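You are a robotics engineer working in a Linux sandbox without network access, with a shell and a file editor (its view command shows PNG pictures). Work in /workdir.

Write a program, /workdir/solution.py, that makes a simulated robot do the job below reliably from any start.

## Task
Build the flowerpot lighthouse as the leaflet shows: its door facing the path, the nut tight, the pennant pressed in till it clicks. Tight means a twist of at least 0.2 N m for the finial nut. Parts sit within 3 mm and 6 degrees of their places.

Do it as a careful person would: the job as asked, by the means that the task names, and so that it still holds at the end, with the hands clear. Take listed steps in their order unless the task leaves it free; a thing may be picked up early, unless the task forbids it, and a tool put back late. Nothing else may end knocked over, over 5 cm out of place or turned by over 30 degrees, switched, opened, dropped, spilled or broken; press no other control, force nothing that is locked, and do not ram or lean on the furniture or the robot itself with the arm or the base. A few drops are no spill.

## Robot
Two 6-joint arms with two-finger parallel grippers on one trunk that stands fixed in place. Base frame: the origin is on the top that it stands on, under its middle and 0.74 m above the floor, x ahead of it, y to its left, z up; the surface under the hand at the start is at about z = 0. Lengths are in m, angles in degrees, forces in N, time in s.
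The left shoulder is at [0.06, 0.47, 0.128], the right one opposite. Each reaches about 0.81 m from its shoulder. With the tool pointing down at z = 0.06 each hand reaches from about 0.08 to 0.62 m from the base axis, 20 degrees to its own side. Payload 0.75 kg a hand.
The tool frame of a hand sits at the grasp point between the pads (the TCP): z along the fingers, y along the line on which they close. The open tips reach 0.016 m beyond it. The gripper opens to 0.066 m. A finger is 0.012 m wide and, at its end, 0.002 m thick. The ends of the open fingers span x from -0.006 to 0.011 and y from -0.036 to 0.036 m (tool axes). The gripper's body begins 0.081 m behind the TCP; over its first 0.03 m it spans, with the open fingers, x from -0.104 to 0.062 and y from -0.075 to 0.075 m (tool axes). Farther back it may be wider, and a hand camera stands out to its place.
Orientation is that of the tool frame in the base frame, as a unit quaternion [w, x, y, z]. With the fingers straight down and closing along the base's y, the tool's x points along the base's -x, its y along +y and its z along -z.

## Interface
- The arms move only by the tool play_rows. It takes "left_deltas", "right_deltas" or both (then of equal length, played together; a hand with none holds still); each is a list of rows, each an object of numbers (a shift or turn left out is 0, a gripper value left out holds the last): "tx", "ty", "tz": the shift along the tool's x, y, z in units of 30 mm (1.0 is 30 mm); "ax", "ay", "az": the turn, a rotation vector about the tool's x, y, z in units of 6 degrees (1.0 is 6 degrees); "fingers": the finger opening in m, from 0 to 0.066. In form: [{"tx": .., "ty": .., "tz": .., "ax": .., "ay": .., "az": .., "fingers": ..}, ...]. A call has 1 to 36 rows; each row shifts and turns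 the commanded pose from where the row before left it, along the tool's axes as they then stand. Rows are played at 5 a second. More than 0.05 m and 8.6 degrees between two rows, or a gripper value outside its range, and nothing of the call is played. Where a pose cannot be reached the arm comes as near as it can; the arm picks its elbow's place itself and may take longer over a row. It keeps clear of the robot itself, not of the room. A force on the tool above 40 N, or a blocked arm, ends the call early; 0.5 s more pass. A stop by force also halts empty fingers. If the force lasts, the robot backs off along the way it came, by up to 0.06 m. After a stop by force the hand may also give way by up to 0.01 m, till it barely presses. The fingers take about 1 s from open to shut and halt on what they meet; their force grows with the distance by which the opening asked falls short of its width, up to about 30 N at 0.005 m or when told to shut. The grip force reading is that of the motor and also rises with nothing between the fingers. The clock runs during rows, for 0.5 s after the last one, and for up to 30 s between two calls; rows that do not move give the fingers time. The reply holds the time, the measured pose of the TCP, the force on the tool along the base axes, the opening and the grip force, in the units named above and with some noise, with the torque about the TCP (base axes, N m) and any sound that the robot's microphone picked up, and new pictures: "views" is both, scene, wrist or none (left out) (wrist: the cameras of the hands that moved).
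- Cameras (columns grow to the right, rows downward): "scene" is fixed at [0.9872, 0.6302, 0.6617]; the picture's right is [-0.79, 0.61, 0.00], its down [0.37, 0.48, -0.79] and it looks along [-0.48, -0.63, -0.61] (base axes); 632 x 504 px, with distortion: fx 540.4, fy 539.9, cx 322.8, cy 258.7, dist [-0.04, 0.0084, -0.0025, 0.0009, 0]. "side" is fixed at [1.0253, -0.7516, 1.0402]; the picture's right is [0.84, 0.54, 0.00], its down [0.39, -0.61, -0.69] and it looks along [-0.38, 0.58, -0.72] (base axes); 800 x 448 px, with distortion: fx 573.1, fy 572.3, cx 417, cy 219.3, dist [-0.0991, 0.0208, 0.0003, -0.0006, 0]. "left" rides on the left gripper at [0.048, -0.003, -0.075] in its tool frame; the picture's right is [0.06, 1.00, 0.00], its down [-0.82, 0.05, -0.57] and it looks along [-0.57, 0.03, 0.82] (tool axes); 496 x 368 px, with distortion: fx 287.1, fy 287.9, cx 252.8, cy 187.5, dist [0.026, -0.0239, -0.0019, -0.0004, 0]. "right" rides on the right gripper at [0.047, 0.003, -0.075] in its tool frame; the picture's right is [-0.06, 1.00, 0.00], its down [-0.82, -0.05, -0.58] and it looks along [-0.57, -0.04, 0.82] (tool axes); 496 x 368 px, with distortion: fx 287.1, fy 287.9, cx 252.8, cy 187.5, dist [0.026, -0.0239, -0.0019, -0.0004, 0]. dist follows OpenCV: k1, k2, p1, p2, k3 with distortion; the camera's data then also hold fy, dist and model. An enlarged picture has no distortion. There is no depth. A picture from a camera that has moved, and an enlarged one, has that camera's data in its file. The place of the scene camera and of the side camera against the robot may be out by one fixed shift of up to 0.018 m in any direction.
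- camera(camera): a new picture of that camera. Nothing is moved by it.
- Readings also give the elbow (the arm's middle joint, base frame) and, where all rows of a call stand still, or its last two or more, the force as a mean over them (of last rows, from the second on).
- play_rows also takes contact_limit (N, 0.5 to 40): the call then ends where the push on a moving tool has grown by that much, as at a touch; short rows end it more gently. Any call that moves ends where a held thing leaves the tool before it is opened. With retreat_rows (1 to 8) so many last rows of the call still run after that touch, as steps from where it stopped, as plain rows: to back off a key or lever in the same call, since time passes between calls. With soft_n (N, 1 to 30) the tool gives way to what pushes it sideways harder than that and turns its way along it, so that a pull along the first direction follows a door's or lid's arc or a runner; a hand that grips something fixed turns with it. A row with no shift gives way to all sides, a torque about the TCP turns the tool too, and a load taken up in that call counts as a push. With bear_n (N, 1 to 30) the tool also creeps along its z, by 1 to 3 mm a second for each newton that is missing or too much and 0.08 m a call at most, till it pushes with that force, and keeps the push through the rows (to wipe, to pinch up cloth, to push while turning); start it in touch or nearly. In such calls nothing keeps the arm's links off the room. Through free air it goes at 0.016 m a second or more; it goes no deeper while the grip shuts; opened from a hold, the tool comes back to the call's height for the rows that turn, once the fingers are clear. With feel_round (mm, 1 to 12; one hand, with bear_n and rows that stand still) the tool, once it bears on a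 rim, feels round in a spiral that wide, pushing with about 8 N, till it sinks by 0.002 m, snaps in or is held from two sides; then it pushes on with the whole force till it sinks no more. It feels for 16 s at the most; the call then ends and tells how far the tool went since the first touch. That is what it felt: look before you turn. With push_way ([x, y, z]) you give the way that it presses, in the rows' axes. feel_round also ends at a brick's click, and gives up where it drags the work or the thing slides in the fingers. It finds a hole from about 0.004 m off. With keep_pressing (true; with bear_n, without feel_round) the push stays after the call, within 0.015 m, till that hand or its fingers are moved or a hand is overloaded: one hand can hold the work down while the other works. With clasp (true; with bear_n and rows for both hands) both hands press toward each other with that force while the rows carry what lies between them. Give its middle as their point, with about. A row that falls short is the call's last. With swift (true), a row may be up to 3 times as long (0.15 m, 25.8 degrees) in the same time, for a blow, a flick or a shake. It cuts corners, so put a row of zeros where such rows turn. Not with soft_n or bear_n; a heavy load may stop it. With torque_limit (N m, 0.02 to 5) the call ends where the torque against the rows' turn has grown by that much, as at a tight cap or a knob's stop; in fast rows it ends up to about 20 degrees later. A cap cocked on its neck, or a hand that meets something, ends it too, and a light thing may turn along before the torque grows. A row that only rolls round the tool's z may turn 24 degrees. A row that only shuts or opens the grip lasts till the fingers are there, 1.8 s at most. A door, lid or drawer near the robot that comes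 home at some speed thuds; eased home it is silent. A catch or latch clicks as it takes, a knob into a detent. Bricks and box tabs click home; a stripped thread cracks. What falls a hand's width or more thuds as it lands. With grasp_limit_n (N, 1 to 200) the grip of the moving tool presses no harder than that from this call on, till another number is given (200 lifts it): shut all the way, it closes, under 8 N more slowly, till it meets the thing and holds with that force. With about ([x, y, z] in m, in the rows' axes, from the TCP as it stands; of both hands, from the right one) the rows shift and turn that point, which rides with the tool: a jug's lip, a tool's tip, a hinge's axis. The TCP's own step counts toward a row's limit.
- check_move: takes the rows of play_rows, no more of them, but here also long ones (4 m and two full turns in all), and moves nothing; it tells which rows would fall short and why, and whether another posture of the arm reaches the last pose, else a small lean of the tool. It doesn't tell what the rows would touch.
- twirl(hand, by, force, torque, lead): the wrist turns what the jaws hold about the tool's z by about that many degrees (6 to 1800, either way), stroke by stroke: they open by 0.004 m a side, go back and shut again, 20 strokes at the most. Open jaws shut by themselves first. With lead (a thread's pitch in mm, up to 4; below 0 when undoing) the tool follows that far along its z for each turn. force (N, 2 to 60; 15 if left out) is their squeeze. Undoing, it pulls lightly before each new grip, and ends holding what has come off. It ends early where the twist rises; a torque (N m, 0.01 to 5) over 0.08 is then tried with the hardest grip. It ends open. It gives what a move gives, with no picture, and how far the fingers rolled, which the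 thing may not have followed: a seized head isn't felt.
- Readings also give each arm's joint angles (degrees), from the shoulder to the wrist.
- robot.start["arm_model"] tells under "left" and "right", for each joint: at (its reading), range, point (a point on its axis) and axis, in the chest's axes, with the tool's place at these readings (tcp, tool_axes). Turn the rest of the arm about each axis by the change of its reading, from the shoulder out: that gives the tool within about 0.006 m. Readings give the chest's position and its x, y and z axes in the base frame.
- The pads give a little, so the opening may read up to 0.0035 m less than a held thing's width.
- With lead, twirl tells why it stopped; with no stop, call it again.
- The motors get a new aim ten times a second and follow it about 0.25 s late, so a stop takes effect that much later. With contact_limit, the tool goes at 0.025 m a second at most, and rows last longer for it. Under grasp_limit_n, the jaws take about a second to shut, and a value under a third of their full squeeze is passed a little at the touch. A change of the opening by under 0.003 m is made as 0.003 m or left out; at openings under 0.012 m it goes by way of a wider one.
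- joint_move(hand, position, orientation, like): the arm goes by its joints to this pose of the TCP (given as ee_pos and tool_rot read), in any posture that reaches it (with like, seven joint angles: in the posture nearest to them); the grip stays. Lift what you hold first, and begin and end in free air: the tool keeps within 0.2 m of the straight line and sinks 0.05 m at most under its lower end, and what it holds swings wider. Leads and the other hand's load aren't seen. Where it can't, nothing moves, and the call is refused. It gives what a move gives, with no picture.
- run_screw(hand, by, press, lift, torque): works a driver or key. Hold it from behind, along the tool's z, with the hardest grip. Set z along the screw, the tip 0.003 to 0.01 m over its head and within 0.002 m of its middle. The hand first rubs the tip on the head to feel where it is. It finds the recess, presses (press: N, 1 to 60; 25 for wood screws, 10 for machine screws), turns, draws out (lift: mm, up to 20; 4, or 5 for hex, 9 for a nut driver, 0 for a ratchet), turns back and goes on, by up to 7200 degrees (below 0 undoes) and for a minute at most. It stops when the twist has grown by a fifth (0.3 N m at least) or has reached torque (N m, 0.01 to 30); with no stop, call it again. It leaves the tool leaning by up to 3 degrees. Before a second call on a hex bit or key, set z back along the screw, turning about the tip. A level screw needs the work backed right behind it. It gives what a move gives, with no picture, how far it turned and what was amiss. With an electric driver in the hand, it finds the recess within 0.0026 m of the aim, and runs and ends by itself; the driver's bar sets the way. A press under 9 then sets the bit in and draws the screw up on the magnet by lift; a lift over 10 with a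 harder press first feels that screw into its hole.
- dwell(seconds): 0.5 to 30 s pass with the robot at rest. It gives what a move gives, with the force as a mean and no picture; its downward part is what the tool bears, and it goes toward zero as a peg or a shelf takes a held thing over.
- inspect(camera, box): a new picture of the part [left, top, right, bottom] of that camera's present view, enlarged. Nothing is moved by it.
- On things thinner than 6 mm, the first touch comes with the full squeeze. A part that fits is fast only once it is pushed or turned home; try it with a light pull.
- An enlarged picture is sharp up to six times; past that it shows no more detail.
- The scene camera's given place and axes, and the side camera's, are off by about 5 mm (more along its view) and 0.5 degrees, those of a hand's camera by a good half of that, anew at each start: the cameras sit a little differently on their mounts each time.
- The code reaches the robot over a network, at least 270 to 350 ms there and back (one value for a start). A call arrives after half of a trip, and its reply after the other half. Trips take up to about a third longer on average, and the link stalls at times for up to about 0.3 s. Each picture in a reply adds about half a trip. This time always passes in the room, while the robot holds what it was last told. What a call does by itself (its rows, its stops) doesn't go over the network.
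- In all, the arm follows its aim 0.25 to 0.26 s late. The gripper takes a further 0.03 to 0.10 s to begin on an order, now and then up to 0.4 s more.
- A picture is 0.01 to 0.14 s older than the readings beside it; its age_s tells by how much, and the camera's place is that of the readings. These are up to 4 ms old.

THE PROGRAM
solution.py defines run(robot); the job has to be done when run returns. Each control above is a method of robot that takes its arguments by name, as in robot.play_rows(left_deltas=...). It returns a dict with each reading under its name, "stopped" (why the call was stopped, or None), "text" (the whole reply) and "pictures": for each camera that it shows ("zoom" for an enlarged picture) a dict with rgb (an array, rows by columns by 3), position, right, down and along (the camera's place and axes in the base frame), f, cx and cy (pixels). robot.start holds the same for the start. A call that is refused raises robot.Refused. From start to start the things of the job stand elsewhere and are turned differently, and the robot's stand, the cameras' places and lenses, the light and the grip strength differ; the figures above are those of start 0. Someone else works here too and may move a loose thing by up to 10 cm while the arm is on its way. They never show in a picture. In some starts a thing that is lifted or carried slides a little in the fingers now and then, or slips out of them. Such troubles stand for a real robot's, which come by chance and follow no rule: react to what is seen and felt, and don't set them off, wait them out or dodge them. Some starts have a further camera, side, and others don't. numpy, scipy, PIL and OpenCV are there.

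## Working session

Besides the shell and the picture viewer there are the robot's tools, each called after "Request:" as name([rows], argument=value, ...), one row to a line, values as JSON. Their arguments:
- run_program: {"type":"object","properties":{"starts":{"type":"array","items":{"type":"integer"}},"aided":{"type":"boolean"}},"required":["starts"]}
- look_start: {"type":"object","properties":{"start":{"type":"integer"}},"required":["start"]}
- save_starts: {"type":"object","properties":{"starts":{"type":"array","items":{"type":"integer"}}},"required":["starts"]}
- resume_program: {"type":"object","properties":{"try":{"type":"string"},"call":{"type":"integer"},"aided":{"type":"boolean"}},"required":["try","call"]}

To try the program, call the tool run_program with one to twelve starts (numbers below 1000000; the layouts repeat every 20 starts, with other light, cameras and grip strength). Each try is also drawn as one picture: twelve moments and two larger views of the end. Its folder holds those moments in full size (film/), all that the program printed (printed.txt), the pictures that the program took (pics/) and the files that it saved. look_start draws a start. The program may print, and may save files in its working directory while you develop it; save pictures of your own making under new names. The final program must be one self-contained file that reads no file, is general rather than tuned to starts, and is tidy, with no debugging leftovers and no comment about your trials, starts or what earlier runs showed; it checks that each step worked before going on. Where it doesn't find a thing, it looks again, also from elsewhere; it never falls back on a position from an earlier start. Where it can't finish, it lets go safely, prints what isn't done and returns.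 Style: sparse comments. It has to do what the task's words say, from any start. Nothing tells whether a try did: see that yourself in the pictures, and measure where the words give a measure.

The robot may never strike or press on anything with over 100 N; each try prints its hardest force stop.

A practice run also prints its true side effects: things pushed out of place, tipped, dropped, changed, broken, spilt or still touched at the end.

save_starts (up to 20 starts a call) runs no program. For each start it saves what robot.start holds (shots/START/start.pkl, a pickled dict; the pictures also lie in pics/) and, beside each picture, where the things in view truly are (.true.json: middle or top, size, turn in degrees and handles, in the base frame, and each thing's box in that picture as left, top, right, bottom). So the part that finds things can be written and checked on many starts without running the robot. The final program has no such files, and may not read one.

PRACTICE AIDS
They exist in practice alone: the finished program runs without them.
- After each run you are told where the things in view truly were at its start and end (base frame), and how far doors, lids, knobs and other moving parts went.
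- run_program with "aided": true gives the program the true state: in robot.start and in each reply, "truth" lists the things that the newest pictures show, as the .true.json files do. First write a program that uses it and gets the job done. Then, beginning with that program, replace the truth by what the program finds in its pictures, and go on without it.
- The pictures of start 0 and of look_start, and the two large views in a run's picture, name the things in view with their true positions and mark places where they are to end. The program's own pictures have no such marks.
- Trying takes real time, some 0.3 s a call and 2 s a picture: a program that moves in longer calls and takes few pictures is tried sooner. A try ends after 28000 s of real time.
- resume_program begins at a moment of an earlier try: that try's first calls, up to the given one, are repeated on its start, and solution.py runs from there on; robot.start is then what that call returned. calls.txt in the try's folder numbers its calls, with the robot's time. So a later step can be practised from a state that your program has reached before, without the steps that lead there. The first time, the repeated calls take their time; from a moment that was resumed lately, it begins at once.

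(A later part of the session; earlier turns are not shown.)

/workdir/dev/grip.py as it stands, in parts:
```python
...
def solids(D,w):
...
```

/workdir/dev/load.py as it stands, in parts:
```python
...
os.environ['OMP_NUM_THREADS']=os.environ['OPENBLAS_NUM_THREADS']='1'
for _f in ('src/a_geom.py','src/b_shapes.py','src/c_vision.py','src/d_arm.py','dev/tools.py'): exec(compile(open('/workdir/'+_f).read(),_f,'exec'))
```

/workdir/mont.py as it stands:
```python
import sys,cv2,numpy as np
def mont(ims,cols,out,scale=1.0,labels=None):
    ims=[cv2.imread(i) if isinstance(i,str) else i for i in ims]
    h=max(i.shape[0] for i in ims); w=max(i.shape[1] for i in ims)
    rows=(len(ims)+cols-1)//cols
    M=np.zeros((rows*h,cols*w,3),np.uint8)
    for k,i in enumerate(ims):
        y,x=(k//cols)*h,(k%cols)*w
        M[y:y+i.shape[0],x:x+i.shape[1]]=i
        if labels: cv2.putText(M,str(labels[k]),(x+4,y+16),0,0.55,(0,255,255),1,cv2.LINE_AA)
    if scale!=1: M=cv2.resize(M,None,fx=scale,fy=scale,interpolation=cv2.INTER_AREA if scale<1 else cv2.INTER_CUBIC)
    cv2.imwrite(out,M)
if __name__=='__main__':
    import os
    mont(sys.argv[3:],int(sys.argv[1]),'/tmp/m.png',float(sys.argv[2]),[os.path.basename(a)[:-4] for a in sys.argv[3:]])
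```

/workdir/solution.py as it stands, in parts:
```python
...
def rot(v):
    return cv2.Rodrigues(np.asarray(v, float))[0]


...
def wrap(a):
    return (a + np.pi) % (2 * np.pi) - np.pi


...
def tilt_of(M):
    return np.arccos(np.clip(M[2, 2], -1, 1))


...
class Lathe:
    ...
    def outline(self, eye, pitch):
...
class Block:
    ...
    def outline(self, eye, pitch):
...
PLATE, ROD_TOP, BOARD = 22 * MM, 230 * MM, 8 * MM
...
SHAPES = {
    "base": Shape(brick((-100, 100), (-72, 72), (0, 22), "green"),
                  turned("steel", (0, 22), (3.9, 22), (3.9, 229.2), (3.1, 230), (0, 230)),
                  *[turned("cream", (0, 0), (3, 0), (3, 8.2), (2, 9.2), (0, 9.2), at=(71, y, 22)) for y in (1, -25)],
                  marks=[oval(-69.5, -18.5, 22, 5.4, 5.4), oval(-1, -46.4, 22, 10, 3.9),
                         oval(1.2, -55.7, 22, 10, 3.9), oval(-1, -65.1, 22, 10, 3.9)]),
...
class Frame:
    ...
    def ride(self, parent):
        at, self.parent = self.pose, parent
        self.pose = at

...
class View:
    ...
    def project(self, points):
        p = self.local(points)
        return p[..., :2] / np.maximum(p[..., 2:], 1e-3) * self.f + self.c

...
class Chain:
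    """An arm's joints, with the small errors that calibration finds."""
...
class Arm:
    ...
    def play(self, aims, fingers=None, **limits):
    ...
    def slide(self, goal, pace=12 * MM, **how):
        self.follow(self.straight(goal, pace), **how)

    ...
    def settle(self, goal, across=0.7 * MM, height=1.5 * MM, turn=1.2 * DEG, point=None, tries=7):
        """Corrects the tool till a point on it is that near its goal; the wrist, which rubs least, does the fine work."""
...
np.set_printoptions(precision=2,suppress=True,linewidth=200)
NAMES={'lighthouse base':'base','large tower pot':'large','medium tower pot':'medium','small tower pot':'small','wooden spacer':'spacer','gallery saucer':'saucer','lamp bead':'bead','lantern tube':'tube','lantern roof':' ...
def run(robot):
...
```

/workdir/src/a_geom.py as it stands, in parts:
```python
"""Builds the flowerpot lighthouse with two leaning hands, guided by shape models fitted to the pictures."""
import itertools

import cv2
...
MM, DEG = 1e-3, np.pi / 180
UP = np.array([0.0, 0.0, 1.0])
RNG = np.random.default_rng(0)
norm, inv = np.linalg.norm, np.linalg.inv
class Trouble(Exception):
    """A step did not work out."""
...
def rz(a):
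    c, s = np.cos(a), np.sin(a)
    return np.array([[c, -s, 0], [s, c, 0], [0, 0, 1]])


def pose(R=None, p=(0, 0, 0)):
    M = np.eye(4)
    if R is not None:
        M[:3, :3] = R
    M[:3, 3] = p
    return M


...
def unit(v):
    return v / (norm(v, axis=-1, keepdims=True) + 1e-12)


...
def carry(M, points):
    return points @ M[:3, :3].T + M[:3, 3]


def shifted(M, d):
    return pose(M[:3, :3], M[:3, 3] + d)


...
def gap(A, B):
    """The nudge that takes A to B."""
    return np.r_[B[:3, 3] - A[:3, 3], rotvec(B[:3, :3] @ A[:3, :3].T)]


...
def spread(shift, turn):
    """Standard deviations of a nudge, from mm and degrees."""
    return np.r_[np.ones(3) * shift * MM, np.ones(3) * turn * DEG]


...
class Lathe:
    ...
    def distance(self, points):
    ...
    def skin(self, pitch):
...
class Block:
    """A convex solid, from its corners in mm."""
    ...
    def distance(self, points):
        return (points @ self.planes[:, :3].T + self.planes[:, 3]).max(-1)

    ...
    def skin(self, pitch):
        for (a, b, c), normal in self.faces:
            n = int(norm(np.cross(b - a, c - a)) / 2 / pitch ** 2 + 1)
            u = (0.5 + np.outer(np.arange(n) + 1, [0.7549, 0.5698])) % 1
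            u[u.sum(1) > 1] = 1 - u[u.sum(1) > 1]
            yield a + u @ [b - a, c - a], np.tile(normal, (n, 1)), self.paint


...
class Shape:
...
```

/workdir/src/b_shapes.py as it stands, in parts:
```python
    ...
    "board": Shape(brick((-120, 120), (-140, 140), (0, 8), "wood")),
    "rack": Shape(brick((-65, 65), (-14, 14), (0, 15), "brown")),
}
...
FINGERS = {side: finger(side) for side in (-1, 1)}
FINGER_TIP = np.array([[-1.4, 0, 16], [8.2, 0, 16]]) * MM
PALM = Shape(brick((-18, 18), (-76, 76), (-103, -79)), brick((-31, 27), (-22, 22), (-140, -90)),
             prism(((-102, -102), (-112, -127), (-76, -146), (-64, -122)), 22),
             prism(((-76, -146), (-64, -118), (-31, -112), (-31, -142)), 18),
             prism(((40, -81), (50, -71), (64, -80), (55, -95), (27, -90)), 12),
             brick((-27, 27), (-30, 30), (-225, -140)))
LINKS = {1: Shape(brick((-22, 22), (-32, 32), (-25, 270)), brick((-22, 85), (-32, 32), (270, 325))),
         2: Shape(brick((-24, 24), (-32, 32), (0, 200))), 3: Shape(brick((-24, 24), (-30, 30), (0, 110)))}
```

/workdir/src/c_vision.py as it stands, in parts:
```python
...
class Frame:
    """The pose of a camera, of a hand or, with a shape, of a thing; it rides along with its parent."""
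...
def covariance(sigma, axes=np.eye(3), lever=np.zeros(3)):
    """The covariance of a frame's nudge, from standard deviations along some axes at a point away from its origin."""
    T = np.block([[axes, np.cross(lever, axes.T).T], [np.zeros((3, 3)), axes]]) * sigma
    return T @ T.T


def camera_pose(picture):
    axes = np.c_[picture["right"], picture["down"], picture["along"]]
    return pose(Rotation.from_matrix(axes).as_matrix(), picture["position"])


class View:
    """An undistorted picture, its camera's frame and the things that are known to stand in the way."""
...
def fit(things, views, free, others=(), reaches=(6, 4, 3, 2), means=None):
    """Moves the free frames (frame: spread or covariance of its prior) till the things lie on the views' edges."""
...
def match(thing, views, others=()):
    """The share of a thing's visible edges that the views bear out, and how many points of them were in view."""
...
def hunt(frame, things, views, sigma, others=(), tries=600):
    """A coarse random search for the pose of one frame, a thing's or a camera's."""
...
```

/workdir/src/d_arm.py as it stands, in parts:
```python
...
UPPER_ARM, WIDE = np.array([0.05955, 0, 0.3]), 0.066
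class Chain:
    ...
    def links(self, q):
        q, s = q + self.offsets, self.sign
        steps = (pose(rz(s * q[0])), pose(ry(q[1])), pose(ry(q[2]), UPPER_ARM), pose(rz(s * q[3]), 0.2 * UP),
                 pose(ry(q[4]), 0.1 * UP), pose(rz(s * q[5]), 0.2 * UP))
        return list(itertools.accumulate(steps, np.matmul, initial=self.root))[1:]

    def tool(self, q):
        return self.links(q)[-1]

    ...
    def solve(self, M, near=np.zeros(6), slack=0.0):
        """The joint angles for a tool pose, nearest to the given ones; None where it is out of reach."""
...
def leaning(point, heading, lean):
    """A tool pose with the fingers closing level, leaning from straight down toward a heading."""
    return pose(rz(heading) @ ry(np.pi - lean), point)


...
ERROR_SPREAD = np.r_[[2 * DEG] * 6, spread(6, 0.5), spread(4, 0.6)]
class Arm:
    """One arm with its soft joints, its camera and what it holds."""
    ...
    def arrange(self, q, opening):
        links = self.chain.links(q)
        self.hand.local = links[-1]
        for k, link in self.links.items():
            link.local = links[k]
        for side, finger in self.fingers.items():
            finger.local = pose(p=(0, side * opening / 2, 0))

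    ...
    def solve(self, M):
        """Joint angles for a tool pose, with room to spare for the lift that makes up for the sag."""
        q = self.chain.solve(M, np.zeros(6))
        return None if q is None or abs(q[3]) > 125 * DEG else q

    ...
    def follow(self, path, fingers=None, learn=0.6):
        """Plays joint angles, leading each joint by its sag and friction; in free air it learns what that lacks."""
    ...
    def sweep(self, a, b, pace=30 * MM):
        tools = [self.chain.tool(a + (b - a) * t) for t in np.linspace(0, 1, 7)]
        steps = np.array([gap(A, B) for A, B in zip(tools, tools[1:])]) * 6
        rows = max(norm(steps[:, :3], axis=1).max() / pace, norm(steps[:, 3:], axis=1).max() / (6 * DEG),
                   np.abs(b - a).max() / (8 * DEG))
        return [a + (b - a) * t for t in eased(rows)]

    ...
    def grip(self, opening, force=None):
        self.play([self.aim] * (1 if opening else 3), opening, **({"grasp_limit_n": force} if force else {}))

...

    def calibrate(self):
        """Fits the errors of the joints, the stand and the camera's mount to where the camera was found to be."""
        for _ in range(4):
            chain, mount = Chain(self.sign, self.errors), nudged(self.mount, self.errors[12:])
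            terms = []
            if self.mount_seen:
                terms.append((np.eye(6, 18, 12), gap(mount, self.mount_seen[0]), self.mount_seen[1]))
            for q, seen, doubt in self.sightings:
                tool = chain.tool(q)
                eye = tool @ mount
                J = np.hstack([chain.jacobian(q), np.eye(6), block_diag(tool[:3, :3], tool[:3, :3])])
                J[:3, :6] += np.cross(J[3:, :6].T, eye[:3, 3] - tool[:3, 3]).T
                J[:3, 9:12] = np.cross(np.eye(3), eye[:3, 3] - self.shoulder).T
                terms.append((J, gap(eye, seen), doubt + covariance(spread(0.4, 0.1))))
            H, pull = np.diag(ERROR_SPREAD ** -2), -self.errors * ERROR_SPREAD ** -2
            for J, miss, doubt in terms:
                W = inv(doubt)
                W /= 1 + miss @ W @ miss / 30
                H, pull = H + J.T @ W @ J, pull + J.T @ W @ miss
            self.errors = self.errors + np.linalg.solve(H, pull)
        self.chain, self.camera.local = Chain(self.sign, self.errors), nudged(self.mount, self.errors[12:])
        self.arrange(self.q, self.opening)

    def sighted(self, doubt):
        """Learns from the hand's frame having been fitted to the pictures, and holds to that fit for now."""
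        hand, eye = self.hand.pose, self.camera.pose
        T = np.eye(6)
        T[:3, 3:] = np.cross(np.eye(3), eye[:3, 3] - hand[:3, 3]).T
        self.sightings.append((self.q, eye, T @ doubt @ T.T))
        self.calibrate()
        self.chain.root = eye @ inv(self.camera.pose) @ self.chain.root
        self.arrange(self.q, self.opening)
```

View /tmp/m.png

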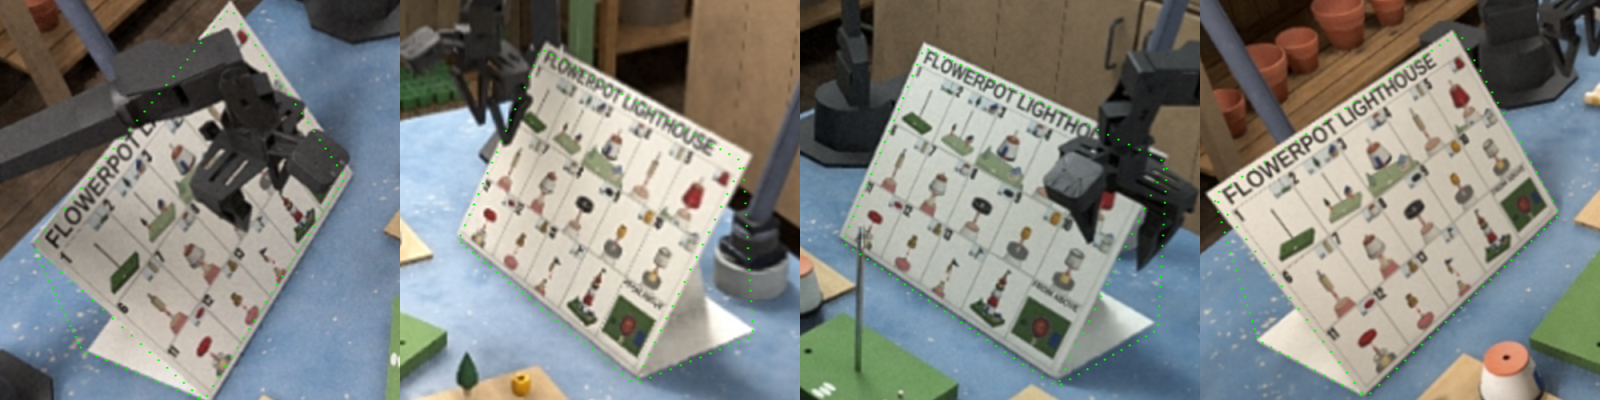

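```bash
cd /workdir; python3 - <<'E'
import re
s=open('src/b_shapes.py').read()
s=s.replace('''    "rack": Shape(''','''    "leaflet": Shape(Block([(x, y, z) for x in (-210, 210) for y, z in ((-96, 0), (96, 0), (42, 265))], "white")),
    "rack": Shape(''')
open('src/b_shapes.py','w').write(s)
s=open('src/c_vision.py').read()
s+='''

def locate(frame, things, views, sigma, others=(), rounds=2, enough=0.75):
    """Searches for one frame's pose and fits it; keeps the best of some rounds and tells how well that matches."""
    start, best = frame.local, (-1, frame.local)
    for k in range(rounds + 1):
        frame.local = start
        if k:
            hunt(frame, things, views, sigma, others)
        fit(things, views, {frame: sigma * 1.5}, others, means={frame: start})
        scores, counts = np.array([match(t, views, [*things, *others]) for t in things]).T
        best = max(best, (scores @ counts / (counts.sum() + 1e-9), frame.local), key=lambda b: b[0])
        if best[0] > enough:
            break
    frame.local = best[1]
    return best[0]
'''
open('src/c_vision.py','w').write(s)
E
cat > src/e_room.py <<'E'


# ---------------------------------------------------------------- the room

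class Room:
    """The fixed cameras, the things on the table and both arms."""

    def __init__(self, robot):
        self.robot, self.things = robot, []
        self.arms = [Arm(robot, name) for name in ("left", "right")]
        self.lenses = {name: robot.start["pictures"][name] for name in ("scene", "side")
                       if name in robot.start["pictures"]}
        self.cameras = {name: Frame(camera_pose(lens)) for name, lens in self.lenses.items()}

    def named(self, *names):
        return [thing for thing in self.things if thing.name in names]

    @property
    def base(self):
        return self.named("base")[0]

    @property
    def landmarks(self):
        return [t for t in self.things if t.name not in ("leaflet", "clutter", "tube")]

    def bodies(self, but=None):
        return [frame for arm in self.arms if arm is not but for frame in arm.body]

    # ------------------------------------------------------------ seeing

    def zoom(self, name, point, radius):
        lens, camera = self.lenses[name], self.cameras[name]
        p = carry(inv(camera.pose), point)
        u = p[:2] / p[2]
        u = u * (1 + lens["dist"][0] * (u @ u)) * lens["f"] + (lens["cx"], lens["cy"])
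        size = np.array(lens["rgb"].shape[1::-1])
        half = size * np.clip(radius / p[2] * lens["f"] / size[1], 1 / 12, 1 / 2)
        u = np.clip(u, half, size - half)
        reply = self.robot.inspect(camera=name, box=np.r_[u - half, u + half].round().astype(int).tolist())
        return View(reply["pictures"]["zoom"], camera, self.bodies())

    def watch(self, point, radius=0.05):
        return [self.zoom(name, point, radius) for name in self.cameras]

    def observe(self, arm, point, loose, radius=0.05, wrist=True):
        """Fits the hand and some things (thing: spread) to fresh pictures of a point; tells how well these match."""
        views = self.watch(point, radius) + ([arm.view()] if wrist else [])
        fingers, start = list(arm.fingers.values()), arm.hand.local
        still = [t for t in self.landmarks if t not in loose and t is not arm.held]
        means = {frame: frame.local for frame in (arm.hand, *loose)}
        if wrist:
            locate(arm.hand, [t for t in self.landmarks if t is not arm.held], views[-1:], spread(2, 0.7),
                   self.things, 1, 0.6)
        for thing, sigma in loose.items():
            locate(thing, [thing], views, sigma, self.things)
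        doubt = fit([*loose, *still, *fingers], views, {arm.hand: spread(2, 0.7)} | loose, self.things, (4, 3, 2),
                    means)
        scores = {thing: match(thing, views, self.things)[0] for thing in loose}
        LOG(self, "observe", arm, views, loose, scores, gap(start, arm.hand.local))  # DEV
        arm.sighted(doubt[arm.hand] if wrist else None)
        return scores

    def learn(self, arm):
        """Finds the errors of an arm from what its camera sees in a few postures."""
        postures = []
        while len(postures) < 25:
            bearing = arm.sign * RNG.uniform(10, 45) * DEG
            point = arm.shoulder * [1, 1, 0] + rz(bearing) @ [RNG.uniform(0.3, 0.48), 0, RNG.uniform(0.17, 0.3)]
            q = arm.solve(leaning(point, bearing + RNG.uniform(-0.6, 0.6), RNG.uniform(0, 30) * DEG))
            if q is not None and self.clearance(arm, q, WIDE) > 0.045:
                seen = carry(inv(arm.chain.tool(q) @ arm.mount), np.array([t.middle for t in self.landmarks]))
                postures.append((np.sum(norm(seen[:, :2] / [0.75, 0.55], axis=1) < seen[:, 2]), q))
        postures = [q for _, q in sorted(postures, key=lambda p: -p[0])[:15]]
        for _ in range(8):
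            known = [s[0] for s in arm.sightings]
            if len(known) == 4:
                return
            q = postures.pop(int(np.argmax([min([norm(q - k) for k in known], default=0) for q in postures])))
            self.travel(arm, q, WIDE, 0.04)
            view, sigma = arm.view(), spread(8, 3) / (1 + len(known) / 2)
            score = locate(arm.hand, self.landmarks, [view], sigma, self.things, 4, 0.6)
            LOG(self, "learn", arm, [view], self.landmarks, score, gap(arm.chain.tool(arm.q), arm.hand.local))  # DEV
            if score > 0.4:
                arm.sighted(fit(self.landmarks, [view], {arm.hand: spread(8, 3)}, self.things, (3, 2))[arm.hand])
                arm.find_fingers(view, self.things)
        raise Trouble(f"the {arm.name} camera does not recognise the table")

    # ------------------------------------------------------------ keeping clear

    def clearance(self, arm, q, opening, skip=(), load=None):
        """How far the arm, and a load given as points in the tool's frame, stay from everything."""
        links, (points, margin) = arm.chain.links(q), skin_of_hand(round(opening, 3))
        parts = [(carry(links[-1], points), margin)]
        parts += [(carry(links[k], shape.skin(20 * MM)[0]), 12 * MM) for k, shape in LINKS.items()]
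        if load is not None:
            parts.append((carry(links[-1], load), 0))
        margin = np.concatenate([np.broadcast_to(m, len(p)) for p, m in parts])
        points = np.vstack([p for p, _ in parts])
        least = min((points[:, 2] - margin).min(), 0.06)
        for thing in self.things + self.bodies(arm):
            if thing not in skip and thing is not arm.held:
                at, room = thing.pose, 15 * MM * (thing.name in ("hand", "finger", "arm", "leaflet"))
                local = (points - at[:3, 3]) @ at[:3, :3]
                reach = max(least, 0) + room + 12 * MM
                near = ((local > thing.shape.box[0] - reach) & (local < thing.shape.box[1] + reach)).all(1)
                if near.any():
                    least = min(least, (thing.shape.distance(local[near]) - margin[near]).min() - room)
        return least

    def route(self, arm, goal, opening, margin):
        """Postures that lead to the goal along clear straight lines in the joints."""
        load = None if arm.held is None else carry(arm.held.local, arm.held.shape.skin(6 * MM)[0])
        ends = [(arm.chain.tool(q), self.clearance(arm, q, opening, load=load)) for q in (arm.q, goal)]

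        def clear(q):
            M = arm.chain.tool(q)
            need = min(margin, *(c - 2 * MM + 0.15 * norm(gap(M, E)[:3]) for E, c in ends))
            return self.clearance(arm, q, opening, load=load) > need

        def open_way(i, j):
            if (i, j) not in known:
                steps = arm.sweep(nodes[i], nodes[j], 18 * MM)
                known[i, j] = all(clear(steps[k]) for k in RNG.permutation(len(steps)))
            return known[i, j]

        nodes, known = [arm.q, goal], {}
        for batch in range(6):
            for _ in range(12 * bool(batch)):
                M = arm.chain.tool(arm.q + (goal - arm.q) * RNG.choice([0, 1, RNG.random()]))
                back = unit((arm.shoulder - M[:3, 3]) * [1, 1, 0])
                M = shifted(M, UP * RNG.uniform(0.03, max(0.33 - M[2, 3], 0.08)) + back * RNG.uniform(0, 0.04 * batch)
                            + RNG.normal(size=3) * 0.01 * batch)
                if (q := arm.solve(M)) is not None and clear(q):
                    nodes.append(q)
            ways = [(0, *via, 1) for n in range(3) for via in itertools.permutations(range(2, len(nodes)), n)]
            ways.sort(key=lambda w: sum(0.15 + norm((nodes[i] - nodes[j]) * LEVER) for i, j in zip(w, w[1:])))
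            for way in ways:
                legs = list(zip(way, way[1:]))
                if all(known.get(leg, True) for leg in legs) and all(open_way(*leg) for leg in legs):
                    return [nodes[i] for i in way]
        raise Trouble(f"no clear way for the {arm.name} arm")

    def travel(self, arm, goal, opening=None, margin=0.025):
        arm.calibrate()
        way = self.route(arm, goal, max(arm.opening, opening or 0), margin)
        arm.follow([q for a, b in zip(way, way[1:]) for q in arm.sweep(a, b) + [b]], opening)

    def park(self, arm):
        goal = arm.solve(leaning(arm.shoulder * [1, 1, 0] + [0.27, 0, 0.25], 0, 10 * DEG))
        if np.abs(goal - arm.q).max() > 5 * DEG:
            self.travel(arm, goal)


LEVER = np.array([0.6, 0.6, 0.45, 0.2, 0.25, 0.1])


@functools.cache
def skin_of_hand(opening):
    """Points on the gripper, and how far each is to stay from things."""
    fingers = [np.vstack([shape.skin(5 * MM)[0], shape.solids[0].corners]) + (0, side * opening / 2, 0)
               for side, shape in FINGERS.items()]
    points = np.vstack([*fingers, PALM.skin(11 * MM)[0], *(solid.corners for solid in PALM.solids)])
    return points, np.clip(norm(points[:, ::2] - FINGER_TIP[0, ::2], axis=1) * 0.04 - 0.4 * MM, 0, 4 * MM)
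E
python3 - <<'E'
s=open('/workdir/src/a_geom.py').read()
s=s.replace("import itertools\n","import functools\nimport itertools\n")
open('/workdir/src/a_geom.py','w').write(s)
s=open('/workdir/src/d_arm.py').read()
i=s.index("    def sighted(self, doubt):")
s=s[:i]+'''    def sighted(self, doubt):
        """Holds for now to where the pictures put the hand, and learns from that if its doubt is given."""
        hand, eye = self.hand.pose, self.camera.pose
        if doubt is not None:
            T = np.eye(6)
            T[:3, 3:] = np.cross(np.eye(3), eye[:3, 3] - hand[:3, 3]).T
            self.sightings.append((self.q, eye, T @ doubt @ T.T))
            self.calibrate(False)
        self.chain.root = hand @ inv(self.chain.tool(self.q)) @ self.chain.root
        self.arrange(self.q, self.opening)

    def find_fingers(self, view, others):
        """Fits the camera's mount to the fingers in its picture, open and nearly shut."""
        if len(self.sightings) > 2:
            return
        fingers, axes = list(self.fingers.values()), block_diag(*[self.hand.pose[:3, :3]] * 2)
        self.camera.local, doubt = self.mount_seen or (self.mount, covariance(ERROR_SPREAD[12:]))
        doubt = axes @ doubt @ axes.T
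        for opening in (WIDE, 0.024):
            if opening < WIDE:
                self.grip(opening)
                view = self.view()
            start = self.camera.local
            score = locate(self.camera, fingers, [view], np.sqrt(np.diag(doubt)) + spread(0.5, 0.1), rounds=3)
            doubt = fit(fingers, [view], {self.camera: doubt}, (), (3, 2), {self.camera: start})[self.camera]
            LOG(None, "fingers", self, [view], fingers, score, gap(self.mount, self.camera.local))  # DEV
        self.mount_seen = self.camera.local, axes.T @ doubt @ axes
        self.calibrate()
'''
s=s.replace('''    def calibrate(self):
        """Fits the errors of the joints, the stand and the camera's mount to where the camera was found to be."""
        for _ in range(4):''','''    def calibrate(self, mount_too=True):
        """Fits the errors of the joints, the stand and the camera's mount to where the camera was found to be."""
        for _ in range(4):''')
s=s.replace('''    def calibrate(self, mount_too=True):''','''    def calibrate(self):''').replace("self.calibrate(False)","self.calibrate()")
open('/workdir/src/d_arm.py','w').write(s)
E
```

```text
(no output)
```

```bash
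cd /workdir; python3 - <<'E'
s=open('/workdir/src/e_room.py').read()
s=s.replace("        arm.calibrate()\n        way","        arm.chain = Chain(arm.sign, arm.errors)\n        way")
open('/workdir/src/e_room.py','w').write(s)
E
cat > src/g_plan.py <<'E'


# ---------------------------------------------------------------- choosing grasps

GRIPS = {  # height of the pads on the part and its width there, in mm
    "large": [(54, 56)], "medium": [(46, 49)], "small": [(38, 42)], "spacer": [(26, 19), (19, 19)],
    "saucer": [(10, 58)], "bead": [(15, 23), (11, 23)], "tube": [(22, 38.4)], "roof": [(10, 50)],
    "tree": [(25, 26)], "nut": [(10, 26)], "pennant": [(17, 13)], "hut": [(18, 49)],
}
TURNS = np.arange(36) * 10 * DEG
STANDOFF = 0.05


class Grasp:
    """A way to hold a part: a hand pose in the part's frame, still free to turn about the part's axis."""

    def __init__(self, name, height, width, lean, flip, depth):
        self.name, self.width, self.lean, self.flip = name, width * MM, lean * DEG, flip
        self.hand = (leaning(UP * height * MM, 0, lean * DEG) @ pose(rz(np.pi * flip))
                     @ pose(p=(-3.4 * MM, 0, -depth * MM)))
        self.cost = 0.6 * flip + 0.15 * (depth - 10) + 0.3 * ((height, width) != GRIPS[name][0])

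    def at(self, M, turn):
        return M @ pose(rz(turn)) @ self.hand

    def span(self, turn):
        return 32 * MM if self.name == "hut" and abs(np.sin(turn)) > 0.5 else self.width

    def opening(self, turn):
        return min(self.span(turn) + 16 * MM, WIDE)


def grasps(name):
    return sorted((Grasp(name, *grip, lean, flip, depth) for grip in GRIPS[name] for flip in (0, 1)
                   for lean in (0, 15, 30, 40, 47, 52, 56, 60, 66, 75, 90) for depth in (10, 14)),
                  key=lambda g: g.cost)


def strain(q):
    """How awkward a posture is."""
    if q is None:
        return np.inf
    _, _, elbow, roll, bend, twist = q / DEG
    over = [(52 - elbow) / 12, (25 - abs(bend)) / 12, (bend - 105) / 8, (-bend - 85) / 8, (abs(twist) - 145) / 10]
    return np.sum(np.maximum(over, 0) ** 2) + (roll / 100) ** 2


def backed(M, distance=STANDOFF):
    return M @ pose(p=(0, 0, -distance))


class Visit:
    """The cost of a hand holding a part that rests at a pose, and lifting it, for each turn of a grasp."""

    def __init__(self, room, arm, part, grasp, at, rise):
        self.room, self.arm, self.part, self.grasp, self.at, self.rise = room, arm, part, grasp, at, rise
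        self.cost, self.checked = np.full(len(TURNS), np.inf), set()
        for k in range(0, len(TURNS), 9 if part.name == "hut" else 1):
            M = grasp.at(at, TURNS[k])
            if M[2, 2] < 0.1 and (cost := strain(arm.solve(M))) < 9:
                self.cost[k] = max(cost, strain(arm.solve(shifted(M, UP * rise))))

    def check(self, k):
        self.checked.add(k)
        M, opening = self.grasp.at(self.at, TURNS[k]), self.grasp.opening(TURNS[k])
        rest, least = self.part.local, np.inf
        own = Frame(self.at, self.part.shape)
        self.room.things.append(own)
        for N, slack in ((M, 0), (backed(M, 0.015), 0), (backed(M), 3 * MM), (shifted(M, UP * self.rise / 4), 0),
                         (shifted(M, UP * self.rise / 2), 0), (shifted(M, UP * self.rise), 3 * MM)):
            q = self.arm.solve(N)
            skip = (self.part,) if N[2, 3] - M[2, 3] < 1e-6 or norm(N[:2, 3] - M[:2, 3]) > 1e-6 else (self.part, own)
            least = min(least, -1 if q is None else self.room.clearance(self.arm, q, opening, skip) - slack)
            if least < 0.8 * MM:
                break
        self.room.things.remove(own)
        self.cost[k] += np.inf if least < 0.8 * MM else (3 * MM / least) ** 2 * 0.3


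def best_pair(start, end, turn_cost, limit):
    """The cheapest turns of a grasp at both ends of a carry; clearances are checked only as they matter."""
    between = turn_cost(wrap(TURNS[None] - TURNS[:, None]))
    while True:
        total = start.cost[:, None] + end.cost + between
        a, b = np.unravel_index(np.argmin(total), total.shape)
        if not total[a, b] < limit:
            return None
        if b not in end.checked:
            end.check(b)
        elif a not in start.checked:
            start.check(a)
        else:
            return total[a, b], TURNS[a], TURNS[b]


def turn_cost(name):
    if name == "hut":
        return lambda turn: np.where(np.abs(np.sin(turn)) < 0.01, 0, np.inf)
    return lambda turn: np.abs(turn) * (0.5 if name in ("large", "pennant") else 0)


def plan_carry(room, part, start, end, rise, limit=12):
    """The best (cost, arm, grasp, turn at the start, turn at the end) to carry a part between two poses."""
    best = None
    for arm in sorted(room.arms, key=lambda a: norm(a.shoulder - start[:3, 3])):
        if max(norm((M[:3, 3] - arm.shoulder)[:2]) for M in (start, end)) > 0.82:
            continue
        for grasp in grasps(part.name):
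            if grasp.cost >= limit:
                break
            there = Visit(room, arm, part, grasp, end, rise)
            if there.cost.min() + grasp.cost < limit:
                here = Visit(room, arm, part, grasp, start, 0.05)
                if pair := best_pair(here, there, turn_cost(part.name), limit - grasp.cost):
                    limit = pair[0] + grasp.cost
                    best = limit, arm, grasp, *pair[1:]
    return best
E
cat > dev/harness.py <<'E'


# ================================================================ DEV harness
import pickle,time,os,sys,traceback
np.set_printoptions(precision=1,suppress=True,linewidth=200)
NAMES={'lighthouse base':'base','large tower pot':'large','medium tower pot':'medium','small tower pot':'small','wooden spacer':'spacer','gallery saucer':'saucer','lamp bead':'bead','lantern tube':'tube','lantern roof':'roof','toy hut':'hut','toy tree':'tree','finial nut':'nut','blue pennant':'pennant','ware board':'board','leaflet':'leaflet'}
class Proxy:
    def __init__(s,r,n=0): s.r,s.n,s.start,s.clock,s.truth,s.last=r,n,r.start,0,{},None; s.take(r.start)
    def take(s,rep):
        s.clock=rep.get('clock',s.clock); s.last=rep
        if rep.get('truth'): s.truth=rep['truth']
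    def __getattr__(s,k):
        f=getattr(s.r,k)
        if k=='Refused': return f
        def g(**kw):
            rep=f(**kw); s.n+=1; s.take(rep)
            snd=[l for l in rep.get('text','').split('\n') if 'sound' in l.lower() or 'heard' in l.lower()]
            if snd or rep.get('stopped'): say('   !!',snd,rep.get('stopped'))
            return rep
        return g
PX=[None]; LOGF=[None]; NPIC=[0]
def say(*a):
    if LOGF[0] is None: LOGF[0]=open('log.txt','a')
    p=PX[0]; print('[%d %.0fs]'%((p.n,p.clock) if p else (0,0)),*a,file=LOGF[0],flush=True)
def dev_overlay(view,things,others=(),size=None):
    im=view.rgb[:,:,::-1].copy(); g=np.clip(110/im.mean(),1,2.2); im=(255*(im/255.)**(1/g**0.8)).astype(np.uint8)
    for t in things:
        p,n=view.outline(t,[*things,*others],120)
        for u in view.project(p): cv2.circle(im,tuple(int(x*16) for x in u),14,(0,255,0) if t.name!='finger' else (255,0,255),-1,cv2.LINE_AA,4)
    return cv2.resize(im,None,fx=400/im.shape[0],fy=400/im.shape[0],interpolation=cv2.INTER_AREA)
def dev_save(tag,views,things,others=()):
    os.makedirs('dbg',exist_ok=True); im=np.hstack([dev_overlay(v,things,others) for v in views]); NPIC[0]+=1
    name='%04d_%s'%(PX[0].n if PX[0] else NPIC[0],tag); cv2.putText(im,name,(4,16),0,0.55,(0,255,255),1,cv2.LINE_AA); cv2.imwrite('dbg/'+name+'.jpg',im)
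def LOG(room,tag,arm,views,things,score,d):
    sc={t.name:round(float(s),2) for t,s in score.items()} if isinstance(score,dict) else round(float(score),2)
    say('  ',tag,arm.name if arm else '',sc,'moved',d/spread(1,1))
    dev_save(tag,views,list(dict.fromkeys([*things,*(room.named('base') if room else []),*(arm.fingers.values() if arm else [])])),room.things if room else ())
class Pk(pickle.Pickler):
    def persistent_id(s,o):
        if isinstance(o,Proxy): return ('robot',)
        if isinstance(o,type) and globals().get(o.__name__) is o and o.__module__==Proxy.__module__: return ('class',o.__name__)
        if isinstance(o,Shape):
            for k,v in SHAPES.items():
                if v is o: return ('SHAPES',k)
            for k,v in LINKS.items():
                if v is o: return ('LINKS',k)
            for k,v in FINGERS.items():
                if v is o: return ('FINGERS',k)
            if o is PALM: return ('class','PALM')
class Up(pickle.Unpickler):
    def persistent_load(s,p): return PX[0] if p[0]=='robot' else globals()[p[1]] if p[0]=='class' else globals()[p[0]][p[1]]
def CHECK(state,label):
    with open('ck_%04d_%s.pkl'%(PX[0].n,label),'wb') as f: Pk(f,2).dump(state)
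    say('== checkpoint',label)
def RESTORE(path):
    PX[0].n=int(os.path.basename(path)[3:7]); return Up(open(path,'rb')).load()
def true_things(T):
    out=[]
    for t in T:
        if t['name'] in NAMES and 'size' in t and not any(norm(np.array(t['centre'])-o.t['centre'])<1e-6 for o in out) and abs(t['centre'][1])<0.6:
            n=NAMES[t['name']]; s=SHAPES[n]; R=rz(t['yaw']*DEG); c=np.array(t['centre'],float)-UP*0.0005
            f=Frame(pose(R,c-R@s.middle),s,n); f.t=t; out.append(f)
    return out
def aided_survey(room):
    T=list(PX[0].start['truth'])
    for a in room.arms: room.travel(a,a.solve(leaning(a.shoulder*[1,1,0]+[0.27,0,0.3],0,10*DEG)),WIDE)
    wide=[]
    for p in((0.52,-0.28,0.02),(0.52,0,0.08),(0.52,0.27,0.02)):
        for n in room.cameras: wide.append(room.zoom(n,np.array(p),0.2)); T+=PX[0].truth
    th=room.things=true_things(T)
    big=room.named('base','board'); up=[t for t in th if t.t['tilt']==0 and t.name not in('tube','board','base','leaflet')]
    m0={c:c.pose for c in room.cameras.values()}|{t:t.pose for t in th}
    for c in room.cameras.values(): say('cam',locate(c,big+up,[v for v in wide if v.camera is c],spread(10,0.4),rounds=3,enough=0.6))
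    fr={c:spread(15,0.6) for c in room.cameras.values()}|{t:np.r_[[1*MM]*2,.3*MM,1e-4,1e-4,1*DEG] for t in big+up}
    fit(big+up,wide,fr,means=m0); fit(big+up,wide,fr,means=m0)
    for t in th:
        if t.t['tilt']>0:
            views=room.watch(np.array(t.t['centre']),0.05); best=None; cen=np.array(t.t['centre'])
            for a in np.arange(0,360,30)*DEG:
              for sp in ((0,) if t.name not in('pennant',) else (90,-90)):
                R=rot(np.array([np.cos(a),np.sin(a),0])*t.t['tilt']*DEG)@rz(t.t['yaw']*DEG if t.name!='pennant' else a+(sp+90)*DEG)
                t.pose=pose(R,cen-R@t.shape.middle); hunt(t,[t],views,spread(2,8),th,200); fit([t],views,{t:spread(2,8)},th); s=match(t,views,th)[0]
                if best is None or s>best[0]: best=s,t.pose
            t.pose=best[1]
    say('things',[(t.name,round(match(t,wide,th)[0],2)) for t in th]); dev_save('survey',wide[:3],th); dev_save('survey2',wide[3:],th)
def TRUE(name):
    T=[t for t in PX[0].truth if NAMES.get(t['name'])==name and 'size' in t]
    return [(np.array(t['centre'])*1000,t['yaw'],t['tilt']) for t in T]
def run(robot):
    PX[0]=Proxy(robot); t0=time.process_time()
    try: dev_main(PX[0])
    except Exception: say(traceback.format_exc()); print(traceback.format_exc()[-600:])
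    print('cpu',time.process_time()-t0)
E
cat > src/h_job.py <<'E'


# ---------------------------------------------------------------- the job

STACK = (("large", 22), ("spacer", 84), ("medium", 72), ("spacer", 126), ("small", 122), ("saucer", 168),
         ("bead", 172.5), ("tube", 172.5), ("roof", 201.5))
MOUTH = {"large": 58 * MM, "medium": 50 * MM, "small": 42 * MM}


class Builder:
    def __init__(self, room):
        self.room = room

    def pick(self, arm, part, grasp, turn, force=15):
        room, opening = self.room, grasp.opening(turn)
        room.travel(arm, arm.solve(backed(grasp.at(part.pose, turn))), opening)
        if room.observe(arm, part.middle, {part: spread(1.5, 2)}, 0.06)[part] < 0.4:
            raise Trouble(f"the {part.name} is not where it was")
        goal = grasp.at(part.pose, turn)
        arm.slide(shifted(backed(goal, 0.012), UP * 2 * MM))
        arm.settle(shifted(backed(goal, 0.012), UP * 2 * MM), 2 * MM, 3 * MM, 2 * DEG)
        arm.slide(goal)
        arm.settle(goal, 1.2 * MM, 1.5 * MM, 2 * DEG)
        say("   at grasp", gap(goal, arm.hand.pose) / spread(1, 1))  # DEV
        arm.grip(0, force)
        say("   shut", arm.opening, grasp.span(turn), arm.force, PX[0].last[arm.name + "_gripper_force"])  # DEV
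        if abs(arm.opening - grasp.span(turn)) > 6 * MM:
            raise Trouble(f"the {part.name} is not between the fingers")
        part.ride(arm.hand)
        arm.held = part
        part.local = shifted(part.local, -carry(part.local, part.shape.middle) * [0, 1, 0])
        arm.slide(shifted(arm.hand.pose, UP * 0.045))

    def let_go(self, arm, opening):
        arm.grip(opening)
        arm.play([arm.aim] * 2)
        arm.held.ride(None)
        arm.held = None
E
cat > build.sh <<'E'
#!/bin/bash
# build.sh dev/exp.py -> development build; build.sh -> final build
cd /workdir
if [ -n "$1" ]; then cat src/*.py dev/harness.py $1 > solution.py; else cat src/*.py | grep -v '# DEV$' > solution.py; fi
python3 -m py_compile solution.py && wc -l solution.py
E
chmod +x build.sh
cat > dev/e1.py <<'E'
def dev_main(robot):
    room=Room(robot); aided_survey(room); B=Builder(room); CHECK(B,'survey')
    for a in room.arms:
        room.learn(a); say('errors',a.errors/np.r_[[DEG]*6,spread(1,1),spread(1,1)]); room.park(a)
    CHECK(B,'learnt')
    part=room.named('large')[0]; seat=room.base.pose@pose(p=UP*PLATE); t0=time.time()
    plan=plan_carry(room,part,part.pose,seat,0.225); cost,arm,g,a,b=plan
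    say('plan',cost,arm.name,g.lean/DEG,g.flip,a/DEG,b/DEG,time.time()-t0)
    B.pick(arm,part,g,a); say('force',arm.force)
    l0=part.local; room.observe(arm,part.middle,{part:spread(2,4)},0.07); say('in hand',gap(l0,part.local)/spread(1,1),part.middle*1000,tilt_of(part.pose)/DEG,TRUE('large'))
    CHECK(B,'held')
E
./build.sh dev/e1.py
```

```text
1290 solution.py
```

Request:
run_program(starts=[0,10], aided=true)

```text
start 0: the program ran to its end; ended at 112 s after 58 calls; force stops 0; side effects: light large is still touched; picture: runs/014_start0/film.png
truly, at the start (base frame, m): lighthouse base middle [0.569, -0.017, 0.116], turned -70.0 degrees; large tower pot middle [0.428, -0.25, 0.04], turned 90.0 degrees; medium tower pot middle [0.531, -0.262, 0.036], turned 8.0 degrees; small tower pot middle [0.548, -0.362, 0.032], turned -71.0 degrees; wooden spacer middle [0.616, -0.378, 0.028], turned 159.0 degrees; wooden spacer middle [0.632, -0.295, 0.028], turned 141.0 degrees; gallery saucer middle [0.371, 0.213, 0.016], turned 2.0 degrees; lamp bead middle [0.32, 0.311, 0.011], turned -57.0 degrees; lantern tube middle [0.51, 0.137, 0.021], turned 67.0 degrees; lantern roof middle [0.441, 0.399, 0.015], turned 105.0 degrees; toy hut middle [0.624, 0.353, 0.029], turned 61.0 degrees; toy tree middle [0.559, 0.32, 0.04], turned 108.0 degrees; finial nut middle [0.655, 0.174, 0.017], turned -60.0 degrees; blue pennant middle [0.529, 0.393, 0.013], turned 47.0 degrees; leaflet middle [0.2, -0.083, 0.133], turned 98.0 degrees; ware board middle [0.503, -0.305, 0.005], turned 90.0 degrees
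truly, at the end (base frame, m): lighthouse base middle [0.569, -0.017, 0.116], turned -70.0 degrees; large tower pot middle [0.427, -0.25, 0.083], turned 90.0 degrees; medium tower pot middle [0.531, -0.262, 0.036], turned 8.0 degrees; small tower pot middle [0.548, -0.362, 0.032], turned -71.0 degrees; wooden spacer middle [0.616, -0.378, 0.028], turned 159.0 degrees; wooden spacer middle [0.632, -0.295, 0.028], turned 141.0 degrees; gallery saucer middle [0.371, 0.213, 0.016], turned 2.0 degrees; lamp bead middle [0.32, 0.311, 0.011], turned -57.0 degrees; lantern tube middle [0.51, 0.137, 0.021], turned 67.0 degrees; lantern roof middle [0.441, 0.399, 0.015], turned 105.0 degrees; toy hut middle [0.624, 0.353, 0.029], turned 61.0 degrees; toy tree middle [0.559, 0.32, 0.04], turned 108.0 degrees; finial nut middle [0.655, 0.174, 0.017], turned -60.0 degrees; blue pennant middle [0.529, 0.393, 0.013], turned 47.0 degrees; ware board middle [0.503, -0.305, 0.005], turned 90.0 degrees; tea towel middle [0.317, 0.554, 0.018], its own corners [[0.324, 0.54, 0.001], [0.37, 0.646, 0.005], [0.362, 0.639, 0.014], [0.209, 0.478, 0.001]], 30% lying open
cpu 19.451782486

start 10: the program ran to its end; ended at 61 s after 30 calls; force stops 0; side effects: none; picture: runs/014_start10/film.png
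truly, at the start (base frame, m): lighthouse base middle [0.497, -0.003, 0.116], turned 88.0 degrees; large tower pot middle [0.63, -0.346, 0.04], turned 2.0 degrees; medium tower pot middle [0.431, -0.295, 0.036], turned -99.0 degrees; small tower pot middle [0.516, -0.163, 0.032], turned -3.0 degrees; wooden spacer middle [0.511, -0.358, 0.028], turned -32.0 degrees; wooden spacer middle [0.652, -0.148, 0.019], turned -61.0 degrees; gallery saucer middle [0.388, 0.263, 0.016], turned 11.0 degrees; lamp bead middle [0.332, 0.342, 0.011], turned 62.0 degrees; lantern tube middle [0.563, 0.137, 0.022], turned -132.0 degrees; lantern roof middle [0.444, 0.162, 0.019], turned -67.0 degrees; toy hut middle [0.612, 0.216, 0.029], turned -75.0 degrees; toy tree middle [0.644, 0.281, 0.04], turned -142.0 degrees; finial nut middle [0.434, 0.403, 0.017], turned 172.0 degrees; blue pennant middle [0.556, 0.323, 0.013], turned -145.0 degrees; leaflet middle [0.213, -0.036, 0.133], turned 84.0 degrees; ware board middle [0.513, 0.268, 0.012], turned 89.0 degrees
truly, at the end (base frame, m): lighthouse base middle [0.497, -0.003, 0.116], turned 88.0 degrees; large tower pot middle [0.63, -0.346, 0.04], turned 2.0 degrees; medium tower pot middle [0.431, -0.295, 0.036], turned -99.0 degrees; small tower pot middle [0.516, -0.163, 0.032], turned -3.0 degrees; wooden spacer middle [0.511, -0.358, 0.028], turned -32.0 degrees; wooden spacer middle [0.652, -0.148, 0.019], turned -61.0 degrees; gallery saucer middle [0.388, 0.263, 0.016], turned 11.0 degrees; lamp bead middle [0.332, 0.342, 0.011], turned 62.0 degrees; lantern tube middle [0.563, 0.137, 0.022], turned -132.0 degrees; lantern roof middle [0.444, 0.162, 0.019], turned -67.0 degrees; toy hut middle [0.612, 0.216, 0.029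], turned -75.0 degrees; toy tree middle [0.644, 0.281, 0.04], turned -142.0 degrees; finial nut middle [0.434, 0.403, 0.017], turned 172.0 degrees; blue pennant middle [0.556, 0.323, 0.013], turned -145.0 degrees; ware board middle [0.513, 0.268, 0.012], turned 89.0 degrees; leaflet middle [0.213, -0.036, 0.133], turned 84.0 degrees
Traceback (most recent call last):
  File "solution.py", line 1277, in run
    try: dev_main(PX[0])
         ~~~~~~~~^^^^^^^
  File "solution.py", line 1283, in dev_main
    room.learn(a); say('errors',a.errors/np.r_[[DEG]*6,spread(1,1),spread(1,1)]); room.park(a)
    ~~~~~~~~~~^^^
  File "solution.py", line 954, in learn
    raise Trouble(f"the {arm.name} camera does not recognise the table")
<run_path>.Trouble: the left camera does not recognise the table

cpu 18.407892970000002
```

```bash
cd /workdir; cat runs/014_start0/log.txt | cut -c1-260; echo; cat runs/014_start10/log.txt | cut -c1-300 | head -20; ls runs/014_start0/dbg runs/014_start10/dbg
```

```text
[8 10s] cam 0.7415965079467653
[8 10s] cam 0.7021844140902714
[16 10s] things [('base', np.float64(0.84)), ('large', np.float64(0.74)), ('medium', np.float64(0.74)), ('small', np.float64(0.74)), ('spacer', np.float64(0.7)), ('spacer', np.float64(0.71)), ('saucer', np.float64(0.75)), ('bead', np.float64(0.67)), ('tube', n
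[16 10s] == checkpoint survey
[18 27s]    learn left 0.61 moved [-5.1 -0.9  3.5 -0.2 -1.6 -0. ]
[18 27s]    fingers left 0.59 moved [ 4.6 -2.7 -3.6 -0.3 -0.4 -0.2]
[20 30s]    fingers left 0.44 moved [ 4.7 -2.5 -2.9 -0.2 -0.6 -0.1]
[22 34s]    learn left 0.67 moved [ 0.7 -0.2  0.5 -0.4  0.5 -0.2]
[22 34s]    fingers left 0.64 moved [ 4.7 -2.5 -2.9 -0.2 -0.6 -0.1]
[24 36s]    fingers left 0.47 moved [ 4.7 -2.5 -2.8 -0.2 -0.6 -0.1]
[26 41s]    learn left 0.54 moved [-2.2  1.   5.9  0.8  0.5  0.6]
[28 47s]    learn left 0.69 moved [-0.2  0.2 -1.8 -0.3  0.  -0.1]
[28 47s] errors [-0.   0.8 -0.3 -0.5 -1.6 -0.3 -8.9 -0.   6.4 -0.   0.3  0.   4.6 -2.5 -2.9 -0.2 -0.5 -0.1]
[31 54s]    learn right 0.19 moved [ 13.7 -20.2 -13.    2.4  -0.2   2.6]
[33 59s]    learn right 0.48 moved [ 2.1  2.1  2.  -1.1 -0.6 -0.1]
[33 59s]    fingers right 0.69 moved [-0.5  4.1  1.8  0.1 -0.9  0.1]
[35 62s]    fingers right 0.47 moved [-0.5  4.1  2.   0.2 -1.   0.1]
[37 67s]    learn right 0.59 moved [-1.9  2.5 -1.4  0.4 -0.6  0. ]
[37 67s]    fingers right 0.64 moved [-0.4  4.1  2.   0.1 -1.   0.1]
[39 70s]    fingers right 0.48 moved [-0.4  4.1  2.1  0.1 -1.   0.1]
[41 74s]    learn right 0.59 moved [-2.2  0.7 -0.7 -0.4 -0.2 -0.2]
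[43 79s]    learn right 0.57 moved [-2.   1.5 -1.8 -0.  -0.2 -0. ]
[43 79s] errors [ 1.  -0.4 -0.4 -3.  -0.1  1.4 -1.8  1.2 -0.3 -0.2  0.6  0.1 -0.6  4.   2.   0.1 -0.9  0.1]
[44 84s] == checkpoint learnt
[44 84s] plan 2.5923119225209468 right 75.0 0 330.0 130.0 0.7135186195373535
[49 94s]    observe right {'large': 0.76} moved [-3.9 -0.4  1.9  0.   0.   0.5]
[53 105s]    at grasp [-0.5  0.2  0.4 -0.2 -0.3  0.4]
[54 107s]    shut 0.0586 0.056 [0.5 1.1 0.1] 13.9
[55 110s] force [ 0.6  0.5 -0.6]
[58 110s]    observe right {'large': 0.72} moved [-0.3  2.2 -0.7  0.2 -0.1 -0.1]
[58 110s] in hand [ 0.2  0.1 -2.7 -0.   0.4  0.2] [ 427.  -249.8   82.7] 0.4643577336896287 [(array([ 427., -250.,   83.]), 90.0, 0)]
[58 110s] == checkpoint held

[8 9s] cam 0.7421246139240774
[8 9s] cam 0.7035765021085177
[14 9s] things [('base', np.float64(0.87)), ('large', np.float64(0.78)), ('medium', np.float64(0.75)), ('small', np.float64(0.74)), ('spacer', np.float64(0.74)), ('spacer', np.float64(0.81)), ('saucer', np.float64(0.79)), ('bead', np.float64(0.74)), ('tube', np.float64(0.69)), ('roof', np.float64(0.
[14 9s] == checkpoint survey
[16 26s]    learn left 0.29 moved [-2.   1.4  6.5 -0.5  0.8  0.5]
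[18 30s]    learn left 0.28 moved [-5.3  1.7 -5.  -0.4 -1.6  0.3]
[20 35s]    learn left 0.25 moved [-3.3  0.8 -1.  -0.3 -0.2  0.2]
[22 40s]    learn left 0.26 moved [-7.5 -1.5 -3.9 -0.1 -1.5  1.1]
[24 46s]    learn left 0.32 moved [ 6.7  2.5 17.6 -0.2  3.6  1.1]
[26 50s]    learn left 0.31 moved [ 6.1  1.4 12.4 -0.3  3.1  1.1]
[28 55s]    learn left 0.24 moved [-4.3  0.2 -2.5 -0.1 -0.8  0.2]
[30 60s]    learn left 0.37 moved [-0.  -0.4  0.6 -1.1  1.   1.8]
[30 60s] Traceback (most recent call last):
  File "solution.py", line 1277, in run
    try: dev_main(PX[0])
         ~~~~~~~~^^^^^^^
  File "solution.py", line 1283, in dev_main
    room.learn(a); say('errors',a.errors/np.r_[[DEG]*6,spread(1,1),spread(1,1)]); room.park(a)
    ~~~~~~~~~~^^^
  File "solution.py", line 954, in learn
runs/014_start0/dbg:
0016_survey.jpg
0016_survey2.jpg
0018_fingers.jpg
0018_learn.jpg
0020_fingers.jpg
0022_fingers.jpg
0022_learn.jpg
0024_fingers.jpg
0026_learn.jpg
0028_learn.jpg
0031_learn.jpg
0033_fingers.jpg
0033_learn.jpg
0035_fingers.jpg
0037_fingers.jpg
0037_learn.jpg
0039_fingers.jpg
0041_learn.jpg
0043_learn.jpg
0049_observe.jpg
0058_observe.jpg

runs/014_start10/dbg:
0014_survey.jpg
0014_survey2.jpg
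0016_learn.jpg
0018_learn.jpg
0020_learn.jpg
0022_learn.jpg
0024_learn.jpg
0026_learn.jpg
0028_learn.jpg
0030_learn.jpg
```

```bash
cd /workdir; cat > v.sh <<'E'
#!/bin/bash
# v.sh run scale cols pattern...
r=$1; s=$2; c=$3; shift 3; f=""; for p in "$@"; do f="$f $(ls runs/$r*/dbg/*$p* 2>/dev/null)"; done
python3 - $s $c $f <<'P'
import sys; sys.path.insert(0,'/workdir')
from mont import mont
mont(sys.argv[3:],int(sys.argv[2]),'/tmp/m.png',float(sys.argv[1]))
P
E
chmod +x v.sh; ./v.sh 014_start10 0.9 3 0016_l 0018 0020 0024 0030 ../../014_start0/dbg/0031; python3 mont.py 1 0.8 runs/014_start10/dbg/0014_survey.jpg runs/014_start0/dbg/0049_observe.jpg runs/014_start0/dbg/0058_observe.jpg; cp /tmp/m.png /tmp/m2.png;  python3 mont.py 3 0.9 runs/014_start10/dbg/00{16,18,24,30}_learn.jpg runs/014_start0/dbg/0031_learn.jpg runs/014_start0/dbg/0035_fingers.jpg
```

```text
(no output)
```

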